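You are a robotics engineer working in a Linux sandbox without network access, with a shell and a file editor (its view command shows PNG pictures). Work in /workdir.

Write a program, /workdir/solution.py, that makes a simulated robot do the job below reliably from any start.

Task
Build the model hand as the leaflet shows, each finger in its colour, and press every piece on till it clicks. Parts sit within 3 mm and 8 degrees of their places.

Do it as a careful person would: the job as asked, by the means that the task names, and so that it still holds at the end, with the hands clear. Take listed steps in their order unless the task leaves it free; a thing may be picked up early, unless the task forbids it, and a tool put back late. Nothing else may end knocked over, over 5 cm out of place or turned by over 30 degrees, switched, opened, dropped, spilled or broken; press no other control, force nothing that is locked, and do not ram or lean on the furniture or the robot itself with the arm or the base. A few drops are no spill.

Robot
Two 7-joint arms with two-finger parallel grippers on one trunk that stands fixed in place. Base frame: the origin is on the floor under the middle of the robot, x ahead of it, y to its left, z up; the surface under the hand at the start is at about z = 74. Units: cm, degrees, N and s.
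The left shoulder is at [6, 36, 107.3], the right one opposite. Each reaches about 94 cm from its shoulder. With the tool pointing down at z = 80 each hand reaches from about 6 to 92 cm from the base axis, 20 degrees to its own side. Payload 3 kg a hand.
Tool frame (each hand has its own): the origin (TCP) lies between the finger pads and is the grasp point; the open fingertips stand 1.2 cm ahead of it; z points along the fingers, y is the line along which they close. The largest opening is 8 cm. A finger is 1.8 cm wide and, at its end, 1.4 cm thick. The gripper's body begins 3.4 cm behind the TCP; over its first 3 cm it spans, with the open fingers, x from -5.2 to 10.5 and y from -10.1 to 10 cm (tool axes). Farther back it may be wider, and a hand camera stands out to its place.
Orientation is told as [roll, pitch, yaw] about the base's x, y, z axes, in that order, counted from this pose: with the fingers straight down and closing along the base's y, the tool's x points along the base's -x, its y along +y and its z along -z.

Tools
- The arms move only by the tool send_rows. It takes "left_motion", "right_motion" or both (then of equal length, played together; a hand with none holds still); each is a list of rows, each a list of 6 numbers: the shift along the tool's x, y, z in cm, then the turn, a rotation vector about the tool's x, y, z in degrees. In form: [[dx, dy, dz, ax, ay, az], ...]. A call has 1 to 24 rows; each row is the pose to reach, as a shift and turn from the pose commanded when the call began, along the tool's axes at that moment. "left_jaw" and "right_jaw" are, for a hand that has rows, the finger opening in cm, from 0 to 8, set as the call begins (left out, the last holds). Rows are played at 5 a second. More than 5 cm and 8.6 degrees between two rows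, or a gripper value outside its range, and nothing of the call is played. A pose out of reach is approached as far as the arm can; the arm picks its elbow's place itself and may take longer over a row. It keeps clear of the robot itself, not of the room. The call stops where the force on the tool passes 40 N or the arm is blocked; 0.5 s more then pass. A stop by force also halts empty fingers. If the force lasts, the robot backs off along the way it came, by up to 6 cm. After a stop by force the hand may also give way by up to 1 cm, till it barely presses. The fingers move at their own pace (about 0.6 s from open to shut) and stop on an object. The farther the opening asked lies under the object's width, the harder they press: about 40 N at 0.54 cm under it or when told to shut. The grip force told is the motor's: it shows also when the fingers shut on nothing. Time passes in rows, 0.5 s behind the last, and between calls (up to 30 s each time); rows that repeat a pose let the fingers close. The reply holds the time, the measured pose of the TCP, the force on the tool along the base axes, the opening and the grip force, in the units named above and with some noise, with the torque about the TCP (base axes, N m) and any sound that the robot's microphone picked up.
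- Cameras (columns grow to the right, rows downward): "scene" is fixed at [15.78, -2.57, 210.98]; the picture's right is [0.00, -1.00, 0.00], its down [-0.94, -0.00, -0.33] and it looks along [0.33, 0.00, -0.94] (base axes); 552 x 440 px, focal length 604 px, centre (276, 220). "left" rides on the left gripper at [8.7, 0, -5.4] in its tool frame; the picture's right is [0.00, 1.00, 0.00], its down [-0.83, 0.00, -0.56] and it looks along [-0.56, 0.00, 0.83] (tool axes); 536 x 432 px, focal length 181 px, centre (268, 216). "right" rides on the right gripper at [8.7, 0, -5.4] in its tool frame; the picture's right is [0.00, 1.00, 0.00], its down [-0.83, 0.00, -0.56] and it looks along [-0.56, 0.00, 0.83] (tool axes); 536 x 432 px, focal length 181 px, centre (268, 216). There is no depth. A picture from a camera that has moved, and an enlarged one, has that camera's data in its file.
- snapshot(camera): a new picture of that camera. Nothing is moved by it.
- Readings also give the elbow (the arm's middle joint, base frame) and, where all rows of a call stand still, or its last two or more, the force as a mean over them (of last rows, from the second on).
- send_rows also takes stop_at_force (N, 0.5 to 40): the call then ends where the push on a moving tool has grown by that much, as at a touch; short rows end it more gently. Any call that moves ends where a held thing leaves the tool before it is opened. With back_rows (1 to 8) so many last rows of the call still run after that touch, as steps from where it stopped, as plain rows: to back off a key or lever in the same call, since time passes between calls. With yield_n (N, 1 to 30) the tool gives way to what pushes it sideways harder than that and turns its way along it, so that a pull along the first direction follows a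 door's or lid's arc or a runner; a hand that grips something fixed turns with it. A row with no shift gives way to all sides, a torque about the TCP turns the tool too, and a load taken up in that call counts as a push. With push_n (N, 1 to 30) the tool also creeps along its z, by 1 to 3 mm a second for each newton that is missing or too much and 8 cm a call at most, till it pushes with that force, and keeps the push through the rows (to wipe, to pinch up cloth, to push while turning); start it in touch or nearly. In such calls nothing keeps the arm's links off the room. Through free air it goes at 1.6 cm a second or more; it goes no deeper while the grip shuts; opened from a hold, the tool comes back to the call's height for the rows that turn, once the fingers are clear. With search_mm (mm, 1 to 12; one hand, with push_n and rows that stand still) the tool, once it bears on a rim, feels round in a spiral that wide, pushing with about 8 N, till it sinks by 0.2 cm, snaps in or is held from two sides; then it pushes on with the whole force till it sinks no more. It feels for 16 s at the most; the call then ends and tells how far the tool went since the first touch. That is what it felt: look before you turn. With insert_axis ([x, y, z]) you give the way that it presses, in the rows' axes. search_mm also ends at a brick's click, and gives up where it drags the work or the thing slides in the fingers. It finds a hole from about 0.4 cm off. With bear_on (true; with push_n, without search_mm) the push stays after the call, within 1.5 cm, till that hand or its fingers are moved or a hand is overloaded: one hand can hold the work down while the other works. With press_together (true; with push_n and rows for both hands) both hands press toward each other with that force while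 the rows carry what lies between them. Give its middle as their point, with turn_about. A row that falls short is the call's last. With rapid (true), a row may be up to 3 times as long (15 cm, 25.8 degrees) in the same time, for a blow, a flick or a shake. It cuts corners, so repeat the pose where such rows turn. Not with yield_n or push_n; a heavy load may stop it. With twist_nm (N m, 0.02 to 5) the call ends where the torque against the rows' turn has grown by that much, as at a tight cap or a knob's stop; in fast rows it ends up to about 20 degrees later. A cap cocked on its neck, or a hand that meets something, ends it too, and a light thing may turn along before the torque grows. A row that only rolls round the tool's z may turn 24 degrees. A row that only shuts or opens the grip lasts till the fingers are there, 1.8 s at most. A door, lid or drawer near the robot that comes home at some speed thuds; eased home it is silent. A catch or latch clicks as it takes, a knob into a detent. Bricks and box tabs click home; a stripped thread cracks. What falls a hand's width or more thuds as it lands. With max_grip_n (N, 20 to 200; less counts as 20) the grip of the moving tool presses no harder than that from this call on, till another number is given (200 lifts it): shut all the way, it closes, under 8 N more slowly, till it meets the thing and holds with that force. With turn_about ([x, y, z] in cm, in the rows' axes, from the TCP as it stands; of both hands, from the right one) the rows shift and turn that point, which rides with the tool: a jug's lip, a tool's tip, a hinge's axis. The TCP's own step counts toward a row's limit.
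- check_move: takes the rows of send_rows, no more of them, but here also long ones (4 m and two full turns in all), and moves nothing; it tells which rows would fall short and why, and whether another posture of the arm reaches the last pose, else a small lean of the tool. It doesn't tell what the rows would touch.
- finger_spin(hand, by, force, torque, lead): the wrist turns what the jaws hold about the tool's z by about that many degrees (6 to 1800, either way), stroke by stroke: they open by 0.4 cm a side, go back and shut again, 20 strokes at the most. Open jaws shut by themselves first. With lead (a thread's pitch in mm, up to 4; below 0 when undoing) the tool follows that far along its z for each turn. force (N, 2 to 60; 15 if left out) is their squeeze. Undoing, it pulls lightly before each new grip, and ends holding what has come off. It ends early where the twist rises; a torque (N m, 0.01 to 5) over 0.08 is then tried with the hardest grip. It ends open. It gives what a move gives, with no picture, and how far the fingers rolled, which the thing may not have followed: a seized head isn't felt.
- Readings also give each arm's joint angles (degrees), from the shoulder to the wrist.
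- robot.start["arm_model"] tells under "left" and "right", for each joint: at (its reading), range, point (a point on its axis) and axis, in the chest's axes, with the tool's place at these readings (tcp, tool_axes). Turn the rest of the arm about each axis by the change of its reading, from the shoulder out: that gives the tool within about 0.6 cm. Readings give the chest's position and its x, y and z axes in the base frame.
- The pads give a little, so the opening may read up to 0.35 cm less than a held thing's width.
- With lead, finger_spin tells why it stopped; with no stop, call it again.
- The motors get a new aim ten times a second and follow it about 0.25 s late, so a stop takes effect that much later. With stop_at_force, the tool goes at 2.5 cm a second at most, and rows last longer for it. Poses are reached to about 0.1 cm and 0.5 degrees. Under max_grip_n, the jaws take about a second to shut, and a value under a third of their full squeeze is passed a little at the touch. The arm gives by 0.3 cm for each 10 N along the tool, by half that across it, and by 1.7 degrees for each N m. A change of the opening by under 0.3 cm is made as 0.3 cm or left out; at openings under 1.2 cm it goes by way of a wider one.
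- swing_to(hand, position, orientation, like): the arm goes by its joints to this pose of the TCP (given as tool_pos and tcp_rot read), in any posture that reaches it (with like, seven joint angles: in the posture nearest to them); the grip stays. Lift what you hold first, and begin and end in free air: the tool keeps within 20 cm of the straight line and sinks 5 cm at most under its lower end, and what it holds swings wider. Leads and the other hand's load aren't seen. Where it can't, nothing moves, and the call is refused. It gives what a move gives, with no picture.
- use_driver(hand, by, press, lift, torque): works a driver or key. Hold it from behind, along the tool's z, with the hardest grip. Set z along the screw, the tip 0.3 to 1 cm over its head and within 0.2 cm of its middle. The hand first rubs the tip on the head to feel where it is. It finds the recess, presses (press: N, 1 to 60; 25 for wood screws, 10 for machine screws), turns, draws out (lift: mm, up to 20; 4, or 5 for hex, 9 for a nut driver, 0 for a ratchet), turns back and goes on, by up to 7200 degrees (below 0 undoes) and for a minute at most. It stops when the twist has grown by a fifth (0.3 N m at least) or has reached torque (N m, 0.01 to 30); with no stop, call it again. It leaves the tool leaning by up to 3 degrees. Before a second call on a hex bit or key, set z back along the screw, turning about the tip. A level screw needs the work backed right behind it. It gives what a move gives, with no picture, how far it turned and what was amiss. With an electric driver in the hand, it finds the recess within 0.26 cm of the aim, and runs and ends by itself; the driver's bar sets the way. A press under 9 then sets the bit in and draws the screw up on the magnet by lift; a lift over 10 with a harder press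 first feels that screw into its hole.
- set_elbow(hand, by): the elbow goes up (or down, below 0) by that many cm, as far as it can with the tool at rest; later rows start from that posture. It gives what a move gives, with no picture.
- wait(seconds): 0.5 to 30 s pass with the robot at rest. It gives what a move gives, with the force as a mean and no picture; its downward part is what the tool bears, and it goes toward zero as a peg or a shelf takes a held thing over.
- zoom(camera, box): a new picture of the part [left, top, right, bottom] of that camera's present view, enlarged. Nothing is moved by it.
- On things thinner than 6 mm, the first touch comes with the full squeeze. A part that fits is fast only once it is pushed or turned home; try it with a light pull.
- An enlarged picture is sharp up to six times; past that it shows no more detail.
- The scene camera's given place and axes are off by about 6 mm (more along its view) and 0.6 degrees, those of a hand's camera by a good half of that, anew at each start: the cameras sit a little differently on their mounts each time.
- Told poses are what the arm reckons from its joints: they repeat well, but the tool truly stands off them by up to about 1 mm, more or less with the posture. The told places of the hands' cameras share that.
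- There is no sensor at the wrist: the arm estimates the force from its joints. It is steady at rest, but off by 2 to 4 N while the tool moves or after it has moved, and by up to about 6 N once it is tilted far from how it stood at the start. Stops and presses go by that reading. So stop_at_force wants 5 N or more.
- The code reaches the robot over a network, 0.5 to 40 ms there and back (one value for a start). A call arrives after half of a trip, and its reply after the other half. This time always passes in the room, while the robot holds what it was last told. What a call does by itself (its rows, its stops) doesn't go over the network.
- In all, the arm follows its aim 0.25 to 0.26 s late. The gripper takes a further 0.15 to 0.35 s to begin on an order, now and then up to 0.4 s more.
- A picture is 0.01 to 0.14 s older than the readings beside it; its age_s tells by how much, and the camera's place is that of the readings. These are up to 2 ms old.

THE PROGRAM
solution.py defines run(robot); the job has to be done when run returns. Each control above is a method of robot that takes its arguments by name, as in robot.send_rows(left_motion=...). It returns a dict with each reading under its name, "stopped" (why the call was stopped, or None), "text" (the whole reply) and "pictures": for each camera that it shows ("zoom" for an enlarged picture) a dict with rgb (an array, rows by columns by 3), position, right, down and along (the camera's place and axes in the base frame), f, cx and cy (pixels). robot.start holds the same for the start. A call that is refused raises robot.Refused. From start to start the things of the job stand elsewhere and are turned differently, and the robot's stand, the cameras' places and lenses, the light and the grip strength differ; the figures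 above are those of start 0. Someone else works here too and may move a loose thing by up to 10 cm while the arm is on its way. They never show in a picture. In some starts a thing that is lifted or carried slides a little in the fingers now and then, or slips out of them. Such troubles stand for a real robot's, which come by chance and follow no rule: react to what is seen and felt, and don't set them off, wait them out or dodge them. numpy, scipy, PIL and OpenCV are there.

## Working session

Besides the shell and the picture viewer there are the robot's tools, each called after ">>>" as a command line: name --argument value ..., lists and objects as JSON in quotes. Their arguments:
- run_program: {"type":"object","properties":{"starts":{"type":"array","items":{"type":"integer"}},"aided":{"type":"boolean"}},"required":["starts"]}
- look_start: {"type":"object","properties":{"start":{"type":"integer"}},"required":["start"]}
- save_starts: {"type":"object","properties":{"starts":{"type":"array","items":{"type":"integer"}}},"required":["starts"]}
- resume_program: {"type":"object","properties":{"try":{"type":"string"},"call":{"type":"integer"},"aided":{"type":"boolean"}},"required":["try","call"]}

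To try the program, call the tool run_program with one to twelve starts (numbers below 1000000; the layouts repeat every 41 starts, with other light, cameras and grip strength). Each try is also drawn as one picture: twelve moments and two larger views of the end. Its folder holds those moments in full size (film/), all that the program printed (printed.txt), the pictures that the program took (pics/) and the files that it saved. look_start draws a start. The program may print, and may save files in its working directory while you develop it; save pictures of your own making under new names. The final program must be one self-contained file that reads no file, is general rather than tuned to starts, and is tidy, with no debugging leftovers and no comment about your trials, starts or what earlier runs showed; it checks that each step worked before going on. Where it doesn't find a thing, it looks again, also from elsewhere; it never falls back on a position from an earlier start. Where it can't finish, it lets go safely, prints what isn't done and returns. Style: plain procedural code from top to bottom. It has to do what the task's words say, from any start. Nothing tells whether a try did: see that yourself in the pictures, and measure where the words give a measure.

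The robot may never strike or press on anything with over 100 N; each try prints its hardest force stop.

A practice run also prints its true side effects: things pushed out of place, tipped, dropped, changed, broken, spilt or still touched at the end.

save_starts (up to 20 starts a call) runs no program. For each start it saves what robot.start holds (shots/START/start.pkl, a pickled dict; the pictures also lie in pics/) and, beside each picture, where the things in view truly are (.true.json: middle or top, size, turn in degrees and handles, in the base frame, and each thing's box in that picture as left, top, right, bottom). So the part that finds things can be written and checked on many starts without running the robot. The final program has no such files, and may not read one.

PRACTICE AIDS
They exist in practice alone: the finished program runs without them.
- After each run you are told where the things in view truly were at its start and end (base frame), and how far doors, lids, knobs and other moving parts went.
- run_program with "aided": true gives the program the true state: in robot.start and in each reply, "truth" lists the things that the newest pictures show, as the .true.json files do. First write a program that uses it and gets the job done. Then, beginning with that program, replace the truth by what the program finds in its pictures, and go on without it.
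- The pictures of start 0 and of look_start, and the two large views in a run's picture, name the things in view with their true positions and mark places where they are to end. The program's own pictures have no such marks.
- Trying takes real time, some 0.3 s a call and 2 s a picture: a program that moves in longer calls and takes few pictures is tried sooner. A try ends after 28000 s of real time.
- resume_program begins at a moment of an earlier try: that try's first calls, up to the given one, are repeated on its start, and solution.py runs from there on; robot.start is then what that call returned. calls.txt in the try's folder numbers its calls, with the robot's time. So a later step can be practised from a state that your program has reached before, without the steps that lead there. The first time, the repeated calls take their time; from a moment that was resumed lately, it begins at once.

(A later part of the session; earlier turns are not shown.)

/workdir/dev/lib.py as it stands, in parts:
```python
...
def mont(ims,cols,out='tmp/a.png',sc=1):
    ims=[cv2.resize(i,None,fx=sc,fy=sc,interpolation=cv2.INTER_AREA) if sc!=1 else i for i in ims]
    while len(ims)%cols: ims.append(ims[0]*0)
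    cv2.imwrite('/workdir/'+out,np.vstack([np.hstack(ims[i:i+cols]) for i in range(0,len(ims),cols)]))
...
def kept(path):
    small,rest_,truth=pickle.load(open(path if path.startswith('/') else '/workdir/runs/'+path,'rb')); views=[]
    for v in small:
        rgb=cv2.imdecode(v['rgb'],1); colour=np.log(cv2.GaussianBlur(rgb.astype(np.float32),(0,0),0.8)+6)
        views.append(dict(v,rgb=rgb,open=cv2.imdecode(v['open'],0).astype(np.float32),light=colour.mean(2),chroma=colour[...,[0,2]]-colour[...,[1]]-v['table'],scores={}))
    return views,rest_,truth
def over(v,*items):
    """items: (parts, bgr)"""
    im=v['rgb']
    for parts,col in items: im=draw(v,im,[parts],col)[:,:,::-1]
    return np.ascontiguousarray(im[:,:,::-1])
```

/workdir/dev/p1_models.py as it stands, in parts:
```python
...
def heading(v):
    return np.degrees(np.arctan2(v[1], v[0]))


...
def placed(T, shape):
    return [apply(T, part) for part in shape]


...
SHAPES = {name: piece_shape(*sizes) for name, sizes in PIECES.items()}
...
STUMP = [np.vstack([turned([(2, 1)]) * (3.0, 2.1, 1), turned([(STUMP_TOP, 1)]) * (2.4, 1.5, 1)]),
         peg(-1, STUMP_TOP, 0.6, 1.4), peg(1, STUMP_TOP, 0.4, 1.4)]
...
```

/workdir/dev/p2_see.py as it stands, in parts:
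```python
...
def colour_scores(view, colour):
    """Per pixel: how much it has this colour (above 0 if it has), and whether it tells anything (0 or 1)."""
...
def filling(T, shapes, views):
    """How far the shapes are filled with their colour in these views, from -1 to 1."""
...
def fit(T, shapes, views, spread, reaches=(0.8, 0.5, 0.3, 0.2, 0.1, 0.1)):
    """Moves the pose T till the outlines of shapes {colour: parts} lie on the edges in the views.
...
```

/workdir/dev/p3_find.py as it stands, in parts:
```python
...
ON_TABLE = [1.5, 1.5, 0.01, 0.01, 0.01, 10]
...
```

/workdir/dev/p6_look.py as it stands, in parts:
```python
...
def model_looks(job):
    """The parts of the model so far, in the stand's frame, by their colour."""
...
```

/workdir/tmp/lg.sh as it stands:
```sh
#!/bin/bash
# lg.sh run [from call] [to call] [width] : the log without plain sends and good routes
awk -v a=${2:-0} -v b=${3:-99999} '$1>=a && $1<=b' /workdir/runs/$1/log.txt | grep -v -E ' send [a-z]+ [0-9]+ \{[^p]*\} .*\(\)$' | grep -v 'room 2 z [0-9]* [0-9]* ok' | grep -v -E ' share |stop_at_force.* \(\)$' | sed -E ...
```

>>> run_program --starts '[2,4]' --aided true

```text
start 2: the program crashed; ended at 81 s after 61 calls; force stops 0; side effects: model foot is still touched; picture: runs/027_start2/film.png
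truly, at the start (base frame, cm): wrist stand middle [57.8, -9.4, 77.8], turned 136.0 degrees; printed palm middle [72.2, -41.7, 75.2], turned -82.0 degrees; red knuckle joint middle [81.9, -7.5, 75.0], turned -62.0 degrees; red finger tip middle [78.3, 23.0, 74.9], turned 164.0 degrees; orange knuckle joint middle [54.4, 8.8, 74.9], turned 147.0 degrees; orange finger joint middle [83.0, -22.5, 74.9], turned 106.0 degrees; orange finger tip middle [66.7, 28.1, 74.8], turned 159.0 degrees; yellow knuckle joint middle [60.4, -34.2, 75.8], turned -25.0 degrees; yellow finger joint middle [57.1, 2.6, 74.9], turned -175.0 degrees; yellow finger tip middle [74.0, -26.9, 74.8], turned 5.0 degrees; green knuckle joint middle [79.1, -15.1, 74.9], turned 110.0 degrees; green finger joint middle [75.1, -1.4, 74.9], turned -78.0 degrees; green finger tip middle [80.0, 14.2, 74.8], turned -21.0 degrees; blue knuckle joint middle [75.4, -21.8, 74.9], turned 140.0 degrees; blue finger joint middle [59.1, -42.2, 74.8], turned 109.0 degrees; blue finger tip middle [69.1, -10.0, 74.7], turned 154.0 degrees
truly, at the end (base frame, cm): wrist stand middle [38.4, -41.0, 81.7], turned 173.0 degrees; printed palm middle [72.2, -41.7, 75.2], turned -82.0 degrees; red knuckle joint middle [81.9, -7.5, 75.0], turned -62.0 degrees; red finger tip middle [78.3, 23.0, 74.9], turned 164.0 degrees; orange knuckle joint middle [54.4, 8.8, 74.9], turned 147.0 degrees; orange finger joint middle [83.0, -22.5, 74.9], turned 106.0 degrees; orange finger tip middle [66.7, 28.1, 74.8], turned 159.0 degrees; yellow knuckle joint middle [60.4, -34.2, 75.8], turned -25.0 degrees; yellow finger joint middle [57.1, 2.6, 74.9], turned -175.0 degrees; yellow finger tip middle [74.0, -26.9, 74.8], turned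 5.0 degrees; green knuckle joint middle [79.1, -15.1, 74.9], turned 110.0 degrees; green finger joint middle [75.1, -1.4, 74.9], turned -78.0 degrees; green finger tip middle [80.0, 14.2, 74.8], turned -21.0 degrees; blue knuckle joint middle [75.4, -21.8, 74.9], turned 140.0 degrees; blue finger joint middle [59.1, -42.2, 74.8], turned 109.0 degrees; blue finger tip middle [69.1, -10.0, 74.7], turned 154.0 degrees
stand: something is in the way where it should be put down
stand: something is in the way where it should be put down
stand: something is in the way where it should be put down
stopped at trouble

start 4: the program crashed; ended at 258 s after 198 calls; force stops 0; side effects: none; picture: runs/027_start4/film.png
truly, at the start (base frame, cm): wrist stand middle [65.1, -10.7, 77.8], turned -95.0 degrees; printed palm middle [80.1, -13.5, 75.2], turned 64.0 degrees; red knuckle joint middle [80.4, 3.3, 75.0], turned 34.0 degrees; red finger tip middle [61.0, 18.4, 74.9], turned -138.0 degrees; orange knuckle joint middle [51.0, -8.0, 74.9], turned 151.0 degrees; orange finger joint middle [65.9, -43.8, 74.9], turned 46.0 degrees; orange finger tip middle [52.9, 18.7, 74.8], turned 9.0 degrees; yellow knuckle joint middle [56.0, -37.9, 75.8], turned -94.0 degrees; yellow finger joint middle [77.2, 23.5, 74.9], turned 165.0 degrees; yellow finger tip middle [68.5, -24.3, 74.8], turned -103.0 degrees; green knuckle joint middle [87.6, -22.5, 74.9], turned -56.0 degrees; green finger joint middle [56.1, 24.1, 74.9], turned -156.0 degrees; green finger tip middle [68.6, 14.3, 75.7], turned 48.0 degrees; blue knuckle joint middle [90.6, -28.2, 74.9], turned 43.0 degrees; blue finger joint middle [74.0, -15.2, 74.8], turned 171.0 degrees; blue finger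 tip middle [56.2, -7.9, 74.7], turned -50.0 degrees
truly, at the end (base frame, cm): wrist stand middle [48.1, 6.2, 77.8], turned 0.0 degrees; printed palm middle [46.4, 6.2, 85.0], turned 0.0 degrees; red knuckle joint middle [75.8, 7.9, 75.9], turned 52.0 degrees; red finger tip middle [61.0, 18.4, 74.9], turned -138.0 degrees; orange knuckle joint middle [51.0, -8.0, 74.9], turned 151.0 degrees; orange finger joint middle [65.9, -43.8, 74.9], turned 46.0 degrees; orange finger tip middle [52.9, 18.7, 74.8], turned 9.0 degrees; yellow knuckle joint middle [56.0, -37.9, 75.8], turned -94.0 degrees; yellow finger joint middle [77.2, 23.5, 74.9], turned 165.0 degrees; yellow finger tip middle [68.5, -24.3, 74.8], turned -103.0 degrees; green knuckle joint middle [87.6, -22.5, 74.9], turned -56.0 degrees; green finger joint middle [56.1, 24.1, 74.9], turned -156.0 degrees; green finger tip middle [68.6, 14.3, 75.7], turned 48.0 degrees; blue knuckle joint middle [90.6, -28.2, 74.9], turned 43.0 degrees; blue finger joint middle [74.0, -15.2, 74.8], turned 171.0 degrees; blue finger tip middle [56.2, -7.9, 74.7], turned -50.0 degrees
red knuckle: it slipped out of the fingers
red knuckle: it is not where it was seen
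red knuckle: it is not where it was seen
stopped at trouble
```

```bash
cd /workdir; bash tmp/lg.sh 027_start2 0 9999 220 | cut -c1-260; echo; bash tmp/lg.sh 027_start4 0 9999 220
```

```text
13 t14 r21 mount ((0.14 0.16 -0.39 0.02 0.04 0.03) (0.14 0.17 -0.39 0.03 0.05 0.03) (0.17 0.15 -0.37 0.02 -0.01 -0.03))
25 t24 r38 mount ((0.18 0.39 -0.28 0.03 0.01 0.04) (0.16 0.38 -0.31 0.02 0.05 0.10) (0.18 0.39 -0.27 0.03 0.08 0.18))
25 t24 r42 s (1.08 0.13)
25 t24 r43 palm (0.70 0.00 0.00)
25 t24 r47 surveyed {near:26.50 left:53.50 right:-66.50} ((leaflet [86.5 2. 77.8] 0 0) (long board [68.6 13.66 77.8 ] 90 0) (short board [55.06 -29.41 77.8 ] 117 0) (stand [57.93 -9.37 77.8 ] 136 0 err [0.13 0.03 0. ] 13
25 t24 r47 site 29.73 [48. -10.]
25 t24 r52 plan stand 3.21 (right (136 0) 5.04)
31 t42 r65 inspected stand 0.78 [0.05 0.33] ((stand [57.91 -9.33 77.8 ] 136 0 err [0.11 0.07 0. ] 136.00 0))
31 t42 r65 plan stand 3.07 (right (136 0) 5.04)
37 t49 r72 picked stand 0.03 3.73 3.64
44 t60 r83 send right 1 {stop_at_force:7} [47.99 -10.11 80.22] off [1.52 0.42] 3.49 [48 22 -14 138 15 21 20] ( touch1
45 t61 r84 send right 1 {stop_at_force:14} [48.03 -10.07 80.2 ] off [1.5 0.55] 3.49 [48 22 -14 138 15 21 20] ( touch1
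46 t62 r85 TROUBLE stand something is in the way where it should be put down
46 t62 r85 put_down:1395 < place_stand:1548 < do_step:1592
46 t62 r86 aside stand 142.52 ([38.48 -41. 79.2 ] (171 0))
52 t72 r97 send right 1 {stop_at_force:7} [38.48 -40.99 80.27] off [1.57 0.2 ] 3.49 [18 6 -22 167 16 8 -191] ( touch1
53 t73 r98 send right 1 {stop_at_force:14} [38.47 -41.03 80.24] off [1.54 0.18] 3.49 [18 6 -22 167 17 8 -192] ( touch1
54 t74 r100 TROUBLE stand something is in the way where it should be put down
54 t74 r100 put_down:1395 < set_aside:1407 < do_step:1587
54 t74 r100 aside stand 142.52 ([38.48 -41. 79.2 ] (171 0))
59 t79 r104 send right 1 {stop_at_force:7} [38.46 -40.97 80.3 ] off [1.6 0.31] 3.49 [24 6 -27 167 19 8 -193] ( touch1
60 t80 r106 send right 1 {stop_at_force:14} [38.49 -40.99 80.29] off [1.59 0.2 ] 3.53 [24 6 -27 167 19 8 -193] ( touch1
61 t81 r107 TROUBLE stand something is in the way where it should be put down
61 t81 r107 put_down:1395 < set_aside:1407 < do_step:1587

2 t4 r3 route left roll -180 room 0.30 z 101 4 [29 -24 -15 160 -54 17 -117]
8 t11 r15 route left roll 0 room 0.30 z 103 10 [37 16 -26 119 -4 13 -162]
13 t14 r21 mount ((-0.03 0.40 -0.46 0.02 0.00 -0.07) (-0.02 0.42 -0.45 0.03 -0.00 -0.11) (-0.01 0.40 -0.42 -0.00 -0.03 -0.07))
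25 t24 r38 mount ((0.35 -0.16 0.98 0.02 0.03 0.02) (0.36 -0.16 0.96 0.03 0.02 -0.01) (0.36 -0.14 1.01 0.02 0.06 0.12))
25 t24 r42 s (0.09 0.53)
25 t24 r44 palm (0.77 0.00 0.00 0.77)
25 t24 r47 surveyed {near:26.50 left:53.50 right:-66.75} ((leaflet [86.5 1.5 77.8] 2 0) (long board [70.6 16.33 77.8 ] 93 0) (short board [58.95 -32.05 77.8 ] 81 0) (stand [64.79 -10.74 77.8 ] -95 0 err [-0.31 -0.04 0. ]
25 t24 r47 site 24.90 [48. 6.]
25 t24 r56 plan stand 1.69 (right (85 0) 5.04)
31 t48 r73 inspected stand 0.79 [0.28 0.11] ((stand [65.07 -10.77 77.8 ] -95 0 err [-0.03 -0.07 -0. ] -95.00 0))
31 t48 r73 plan stand 1.67 (right (85 0) 5.04)
39 t57 r81 picked stand 0.04 3.72 3.64
45 t65 r91 send right 1 {stop_at_force:7} [48.03 6.08 79.24] off [0.5 0.17] 3.72 [25 36 19 116 -22 32 -120] ( touch1
56 t78 r103 inspected stand 0.78 [0.13 0.06] ((stand [48.17 6.06 77.8 ] 0 0 err [0.07 -0.14 -0. ] 0.00 0))
56 t78 r113 STEP 15
56 t78 r113 plan palm 243.20 (right (89 0) 3.67)
65 t96 r128 inspected palm 0.89 [0.16 0.25] ((palm [80.13 -13.54 75.2 ] 64 90 err [0.03 -0.04 -0. ] 64.00 90))
65 t96 r128 plan palm 247.56 (right (89 0) 3.67)
71 t104 r135 picked palm 0.04 2.23 2.27
74 t106 r139 grip palm 0.64 1 [-0.13 0.03 0.02] [0.2 -0.42 0.73] ((palm [80. -13.52 82.14] 63 90 err [0. -0.02 -0.06] 63.00 90))
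74 t106 r140 handover 40 ([51.06 -16.8 101.25] ([-0.45 -0.12 0. ] -229.27) ([-51.62 73.72 0. ] -55.00))
84 t123 r159 taken 2.39
94 t136 r177 sight 0.82 [0. 0.15 -0.01] [0. -0.01 -0.02] ((stand [48.17 6.21 77.79] 0 0 err [0.07 0.01 -0.01] 0.00 0))
99 t141 r185 sight 0.87 [0.12 -0.03 0.05] [0. -0. -0.01] ((stand [48.3 6.18 77.85] 0 0 err [0.2 -0.02 0.05] 0.00 0))
99 t141 r186 grip palm 0.69 1 [-0.02 -0. -0.04] [0.01 -0.2 0.01] ((palm [46.45 6.07 89.04] 0 0 err [0.05 -0.03 -0.06] 0.00 0))
101 t144 r190 send left 9 {stop_at_force:12} [48.74 6.19 88.16] off [1.16 0.24] 2.36 [25 20 7 120 9 58 -154] ( touch6
101 t144 r190 lowered 0 0 [-0.03 -0.01 1.11]
103 t148 r195 send left 9 {stop_at_force:12} [48.76 6.11 88.2 ] off [1.2 0.29] 2.36 [25 20 7 120 9 58 -154] ( touch6
103 t148 r195 lowered 0 1 [-0.01 -0.09 1.15]
105 t151 r198 send left 9 {stop_at_force:12} [48.78 6.28 88.21] off [1.21 0.24] 2.36 [24 20 8 120 9 58 -154] ( touch6
105 t151 r198 lowered 0 -1 [0.01 0.08 1.16]
107 t154 r203 lowered 1 0 [-0.09 -0.03 0.05]
108 t156 r206 send left 8 {push_n:22 insert_axis:(0.34 -0.00 0.94)} [48.66 6.19 86.98] off [0.12 0.1 ] 2.36 [24 21 8 120 9 56 -154] (heard: snap)
108 t156 r206 pressed palm (180 20) [-0.11 -0.01 -0.07] True
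110 t160 r210 STEP 14
110 t160 r210 plan (red knuckle) 261.45 (left (139 -35) 4.16)
121 t170 r222 neighbour long board 0.11 (0.01 0.00)
121 t170 r222 inspected (red knuckle) 1.00 [0.22 10.62] ((rk [80.45 3.33 75.07] 34 90 err [0.05 0.03 0.07] 34.00 89))
121 t170 r223 plan (red knuckle) 261.76 (left (139 -35) 4.17)
128 t178 r229 picked (red knuckle) 0.07 2.01 2.77
129 t179 r234 aside (red knuckle) 55.12 ([44.57 28.93 75.67] (-45 -35))
131 t183 r239 send left 3 {} [80.15 3.73 84.64] off [0.06 0.1 ] 0.00 [0 58 27 84 -26 12 -188] (stopped in row 3 (left hand): the held thing left the tool
131 t183 r239 TROUBLE (red knuckle) it slipped out of the fingers
131 t183 r239 send:1021 < follow:1029 < travel:1139 < put_down:1388 < set_aside:1407 < add_part:1573 < do_step:1594
154 t199 r273 surveyed {near:26.50 left:53.50 right:-66.75} ((leaflet [86.5 2.5 77.8] 0 0) (long board [70.57 16.32 77.8 ] 93 0) (short board [58.96 -32.07 77.8 ] 81 0) (stand [48.02 6.46 77.8 ] 0 0 err [-0.08 0.26 0. ] 
164 t218 r287 inspected stand 0.01 [0.5 0.15] ((stand [48.18 6. 77.8 ] 0 0 err [0.08 -0.2 -0. ] 0.00 0))
164 t218 r287 TROUBLE (red knuckle) it is not where it was seen
164 t218 r287 inspect:1310 < measure_stand:1559 < add_part:1566 < do_step:1594
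164 t218 r288 route left roll 180 room 0 z None 1 [21 -9 3 104 1 85 114]
188 t240 r328 surveyed {near:26.50 left:53.50 right:-66.75} ((leaflet [86.5 2. 77.8] 0 0) (long board [70.58 16.31 77.8 ] 93 0) (short board [58.98 -32.06 77.8 ] 81 0) (stand [48.14 6.28 77.8 ] 0 0 err [0.04 0.08 -0. ] 0
198 t258 r344 inspected stand 0.01 [0.27 0.39] ((stand [48.19 6.02 77.8 ] 0 0 err [0.09 -0.18 -0. ] 0.00 0))
198 t258 r344 TROUBLE (red knuckle) it is not where it was seen
198 t258 r344 inspect:1310 < measure_stand:1559 < add_part:1566 < do_step:1594
```

```bash
cd /workdir; cat tmp/si.py; cat > tmp/t4.py <<'E'
exec(open('/workdir/dev/lib.py').read())
ims=[]
(v,),(s0,s1,sh),tr=kept('027_start4/k099_stand.pkl'); ims.append(over(v,(placed(s1,sh['any']),(255,0,255))))
(v,),(n,g0,g1),tr=kept('027_start4/k099_grip.pkl'); ims.append(over(v,(placed(g1,SHAPES[n]),(255,0,255))))
ims=[cv2.resize(i[40:432,100:500],(536,432)) if 0 else i for i in ims]
vs,(n,th),tr=kept('027_start4/k164_inspect.pkl')
sh=model_looks({'built':['palm']})
for v in vs: ims.append(over(v,*[(placed(th['stand'],p),(255,0,255)) for p in sh.values()]))
for c in sh:
    print(c,fit(th['stand'],{c:sh[c]},vs,ON_TABLE,(1.0, 0.7, 0.5, 0.3, 0.2, 0.1, 0.1))[0],filling(th['stand'],{c:sh[c]},vs))
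    ims.append(cv2.cvtColor((np.clip(colour_scores(vs[0],c)[0],-1,1)*127+128).astype(np.uint8),cv2.COLOR_GRAY2BGR))
mont(ims,3)
E
python tmp/t4.py
```

```text
exec(open('/workdir/dev/lib.py').read())
ims=[]
for k in sys.argv[2:]:
    views,(n,th),tr=kept(f'{sys.argv[1]}/k{int(k):03d}_inspect.pkl')
    if n in PIECES:
        T0=true_piece(tr[n]) if n in tr else th[n]
        q,T=fit_piece(n,middle(n,th[n]),heading(th[n][:3,2]),views)
    else:
        T0=th[n]; q,T=fit(T0,looks(n),views,[1,1,.5,6,6,6],(1.0, 0.7, 0.5, 0.3, 0.2, 0.1, 0.1))
    print(n,q,middle(n,T),middle(n,T0),T[:3,2],T0[:3,2],[v['eye'] for v in views])
    for v in views:
        ims.append(over(v,(placed(T0,SHAPES[n]),(0,255,0)),(placed(T,SHAPES[n]),(255,0,255))))
    v=views[0]; s=colour_scores(v,list(looks(n))[0])[0]; ims.append(cv2.cvtColor(np.clip(127+127*s,0,255).astype(np.uint8),cv2.COLOR_GRAY2BGR))
mont(ims,3)
wood 0.22844496072812712 0.011632666
grey 0.0 -0.73111355
```

View /workdir/tmp/a.png

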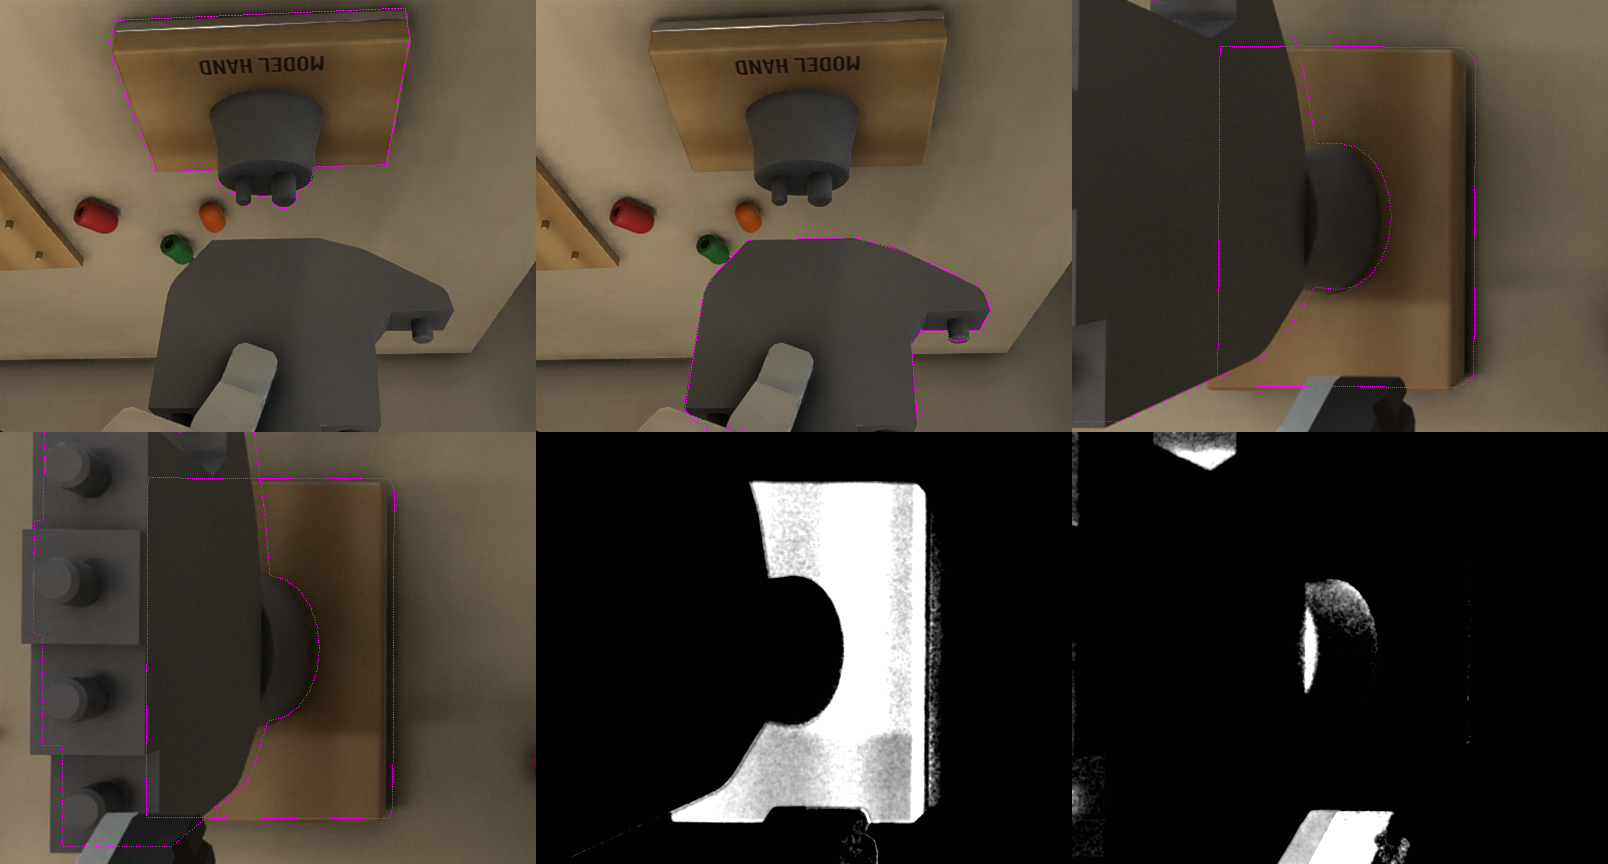

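```bash
cd /workdir; cat > tmp/t4.py <<'E'
exec(open('/workdir/dev/lib.py').read())
(v,),(s0,s1,sh),tr=kept('027_start4/k099_stand.pkl')
def big(v,parts,x0,y0,w,h,k=6):
    z=dict(v,f=v['f']*k,centre=(v['centre']-(x0,y0)+0.5)*k-0.5,light=np.zeros((h*k,w*k)))
    z['rgb']=np.clip(cv2.resize(v['rgb'][y0:y0+h,x0:x0+w],None,fx=k,fy=k,interpolation=cv2.INTER_CUBIC)*1.8,0,255).astype(np.uint8)
    return over(z,*[([p],(255,0,255)) for p in parts])
a=big(v,placed(s1,STUMP),200,130,130,90)
print(v['eye'],v['axes'],s1[:3,3],heading(s1[:3,0]),tr['stand'])
(v,),(n,g0,g1),tr=kept('027_start4/k099_grip.pkl')
b=big(v,placed(g1,SHAPES[n][:2]),195,215,130,90)
mont([a,b],2)
E
python tmp/t4.py
```

```text
[ 46.44 -20.16  97.85] [[-1.    0.06 -0.  ]
 [ 0.03  0.47  0.88]
 [ 0.05  0.88 -0.47]] [48.3   6.18 74.05] -0.1626088600608516 {'name': 'wrist stand', 'centre': [48.1, 6.2, 77.8], 'size': [14.0, 10.0, 7.6], 'yaw': 0.0, 'tilt': 0, 'foot_top_z': [74.0, 81.6]}
```

View /workdir/tmp/a.png

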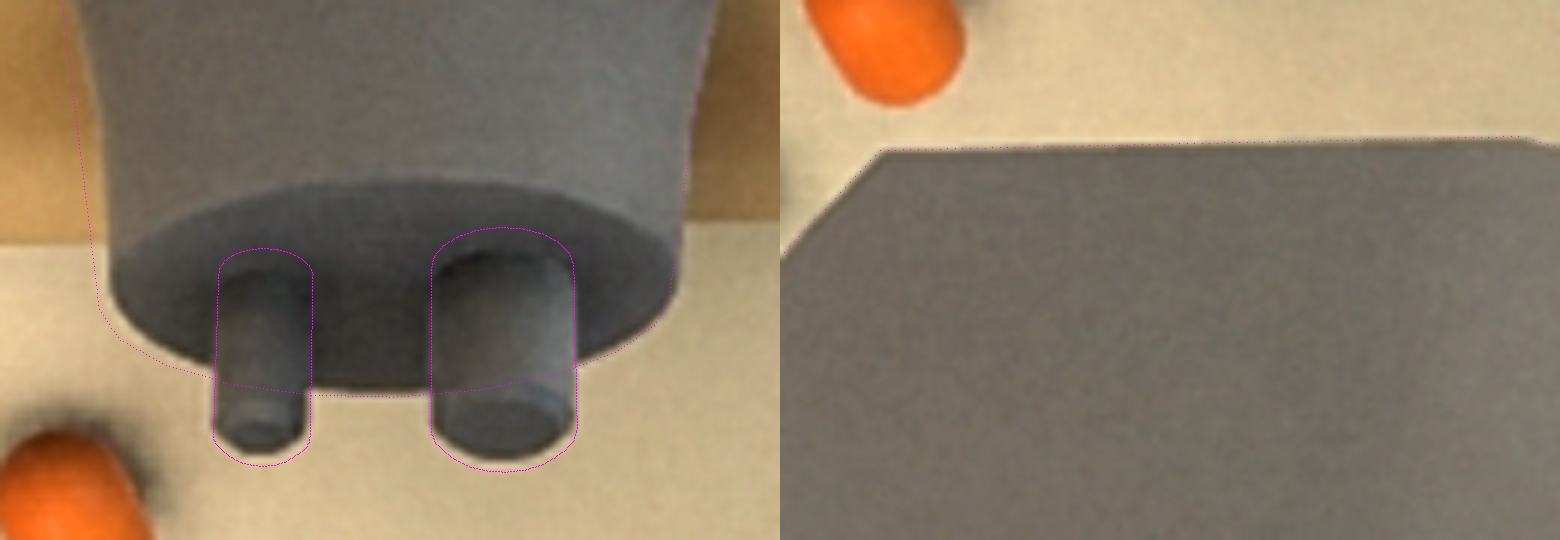

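View /workdir/runs/027_start2/film.png

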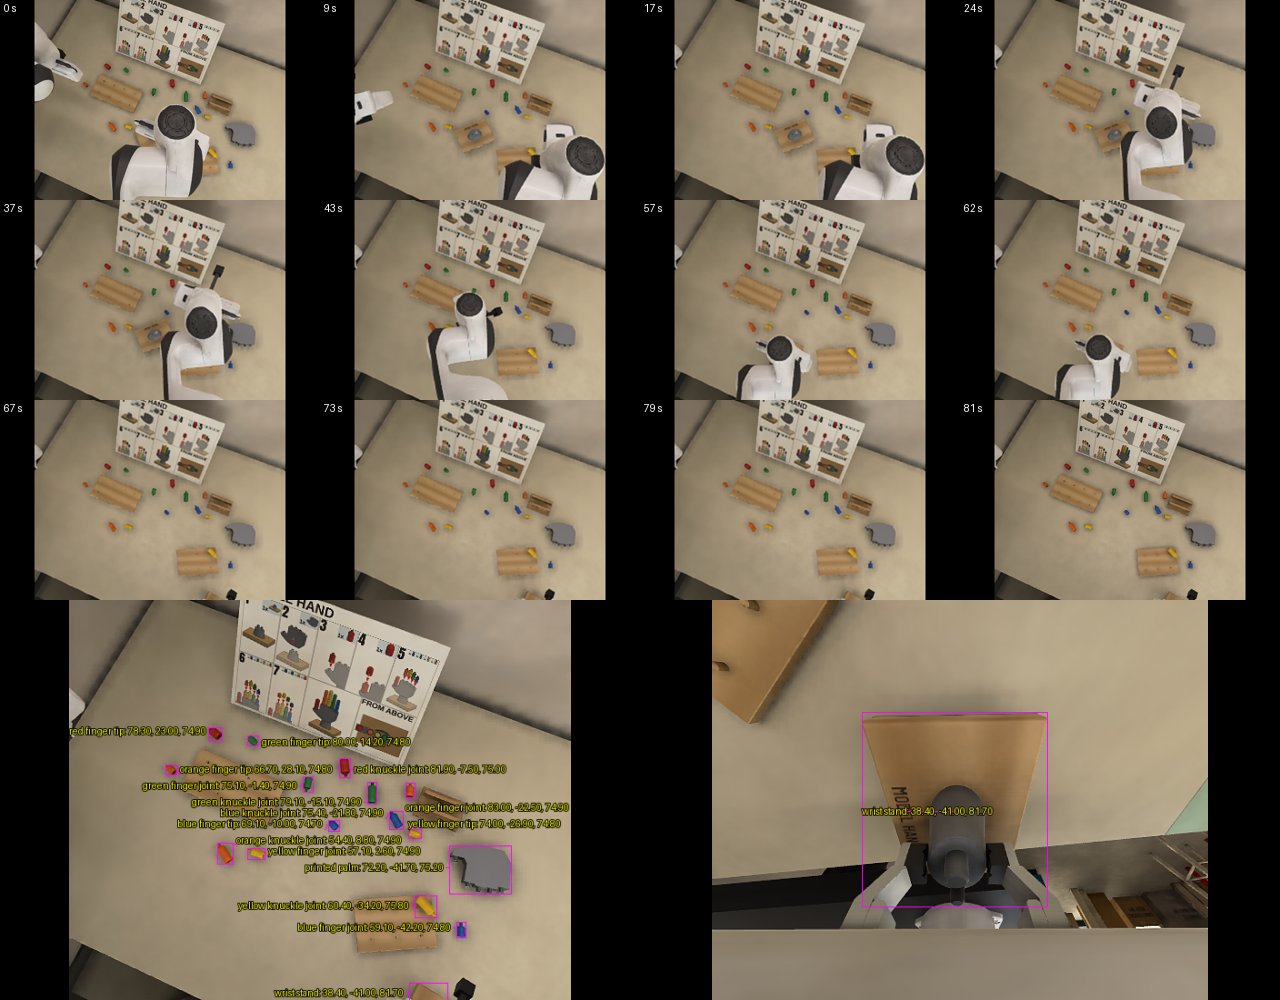

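```bash
cd /workdir; sed -n '/^37 /,/^46 /p' runs/027_start2/log.txt | cut -c1-260;  sed -n '/^125 /,/^131 /p' runs/027_start4/log.txt | cut -c1-300
```

```text
37 t49 r72 send right 1 {right_jaw:0.00} [57.86 -9.35 79.2 ] off [0.07 0.1 ] 3.73 [  20   33    7  119   -8   29 -103] ()
37 t49 r72 picked stand 0.03 3.73 3.64
38 t50 r73 send right 2 {} [57.91 -9.36 82.12] off [0.09 0.14] 3.73 [  19   29    8  120   -7   32 -104] ()
38 t50 r73 route right roll -136 room 2 z 83 3 ok
40 t51 r74 send right 2 {} [57.87 -9.35 83.22] off [0.05 0.1 ] 3.73 [  19   27    8  120   -7   33 -104] ()
41 t56 r79 send right 20 {} [ 48.03 -10.    83.25] off [0.05 0.37] 3.49 [ 48  17 -14 138  10  25  24] ()
42 t58 r81 send right 2 {} [48.05 -9.93 80.69] off [0.08 0.54] 3.49 [ 49  21 -15 137  14  23  22] ()
43 t58 r82 send right 2 {} [ 48.07 -10.05  80.71] off [0.07 0.33] 3.49 [ 49  21 -15 138  14  22  22] ()
44 t60 r83 send right 1 {stop_at_force:7} [ 47.99 -10.11  80.22] off [1.52 0.42] 3.49 [ 48  22 -14 138  15  21  20] (stopped in row 1 (right hand): the force on the tool changed by as much as was asked; the commanded pose now lies on the row's line, as far alo
45 t61 r84 send right 1 {stop_at_force:14} [ 48.03 -10.07  80.2 ] off [1.5  0.55] 3.49 [ 48  22 -14 138  15  21  20] (stopped in row 1 (right hand): the force on the tool changed by as much as was asked; the commanded pose now lies on the row's line, as far al
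46 t62 r85 send right 3 {} [ 47.99 -10.    84.18] off [0.04 0.3 ] 3.49 [ 50  16 -17 138  10  27  24] ()
125 t174 r226 send left 2 {} [80.1   3.8  85.64] off [0.01 0.44] 4.19 [   0   56   27   84  -22   12 -191] ()
126 t175 r227 send left 3 {} [80.14  3.84 78.16] off [0.06 0.21] 4.19 [   3   65   24   79  -24    8 -190] ()
127 t177 r228 send left 1 {stop_at_force:12} [80.17  3.76 75.63] off [0.07 0.21] 4.19 [   4   69   24   76  -25    7 -190] ()
128 t178 r229 send left 1 {left_jaw:0.00} [80.18  3.77 75.63] off [0.01 0.1 ] 2.01 [   4   69   24   76  -25    7 -190] ()
128 t178 r229 picked (red knuckle) 0.07 2.01 2.77
129 t179 r231 send left 2 {} [80.11  3.77 78.6 ] off [0.08 0.14] 2.01 [   2   65   24   79  -25    8 -190] ()
129 t179 r234 aside (red knuckle) 55.12 ([44.57 28.93 75.67] (-45 -35))
129 t179 r234 route left roll 176 room 2 z 85 5 ok
131 t183 r239 send left 3 {} [80.15  3.73 84.64] off [0.06 0.1 ] 0.00 [   0   58   27   84  -26   12 -188] (stopped in row 3 (left hand): the held thing left the tool; the commanded pose is now the measured one)
```

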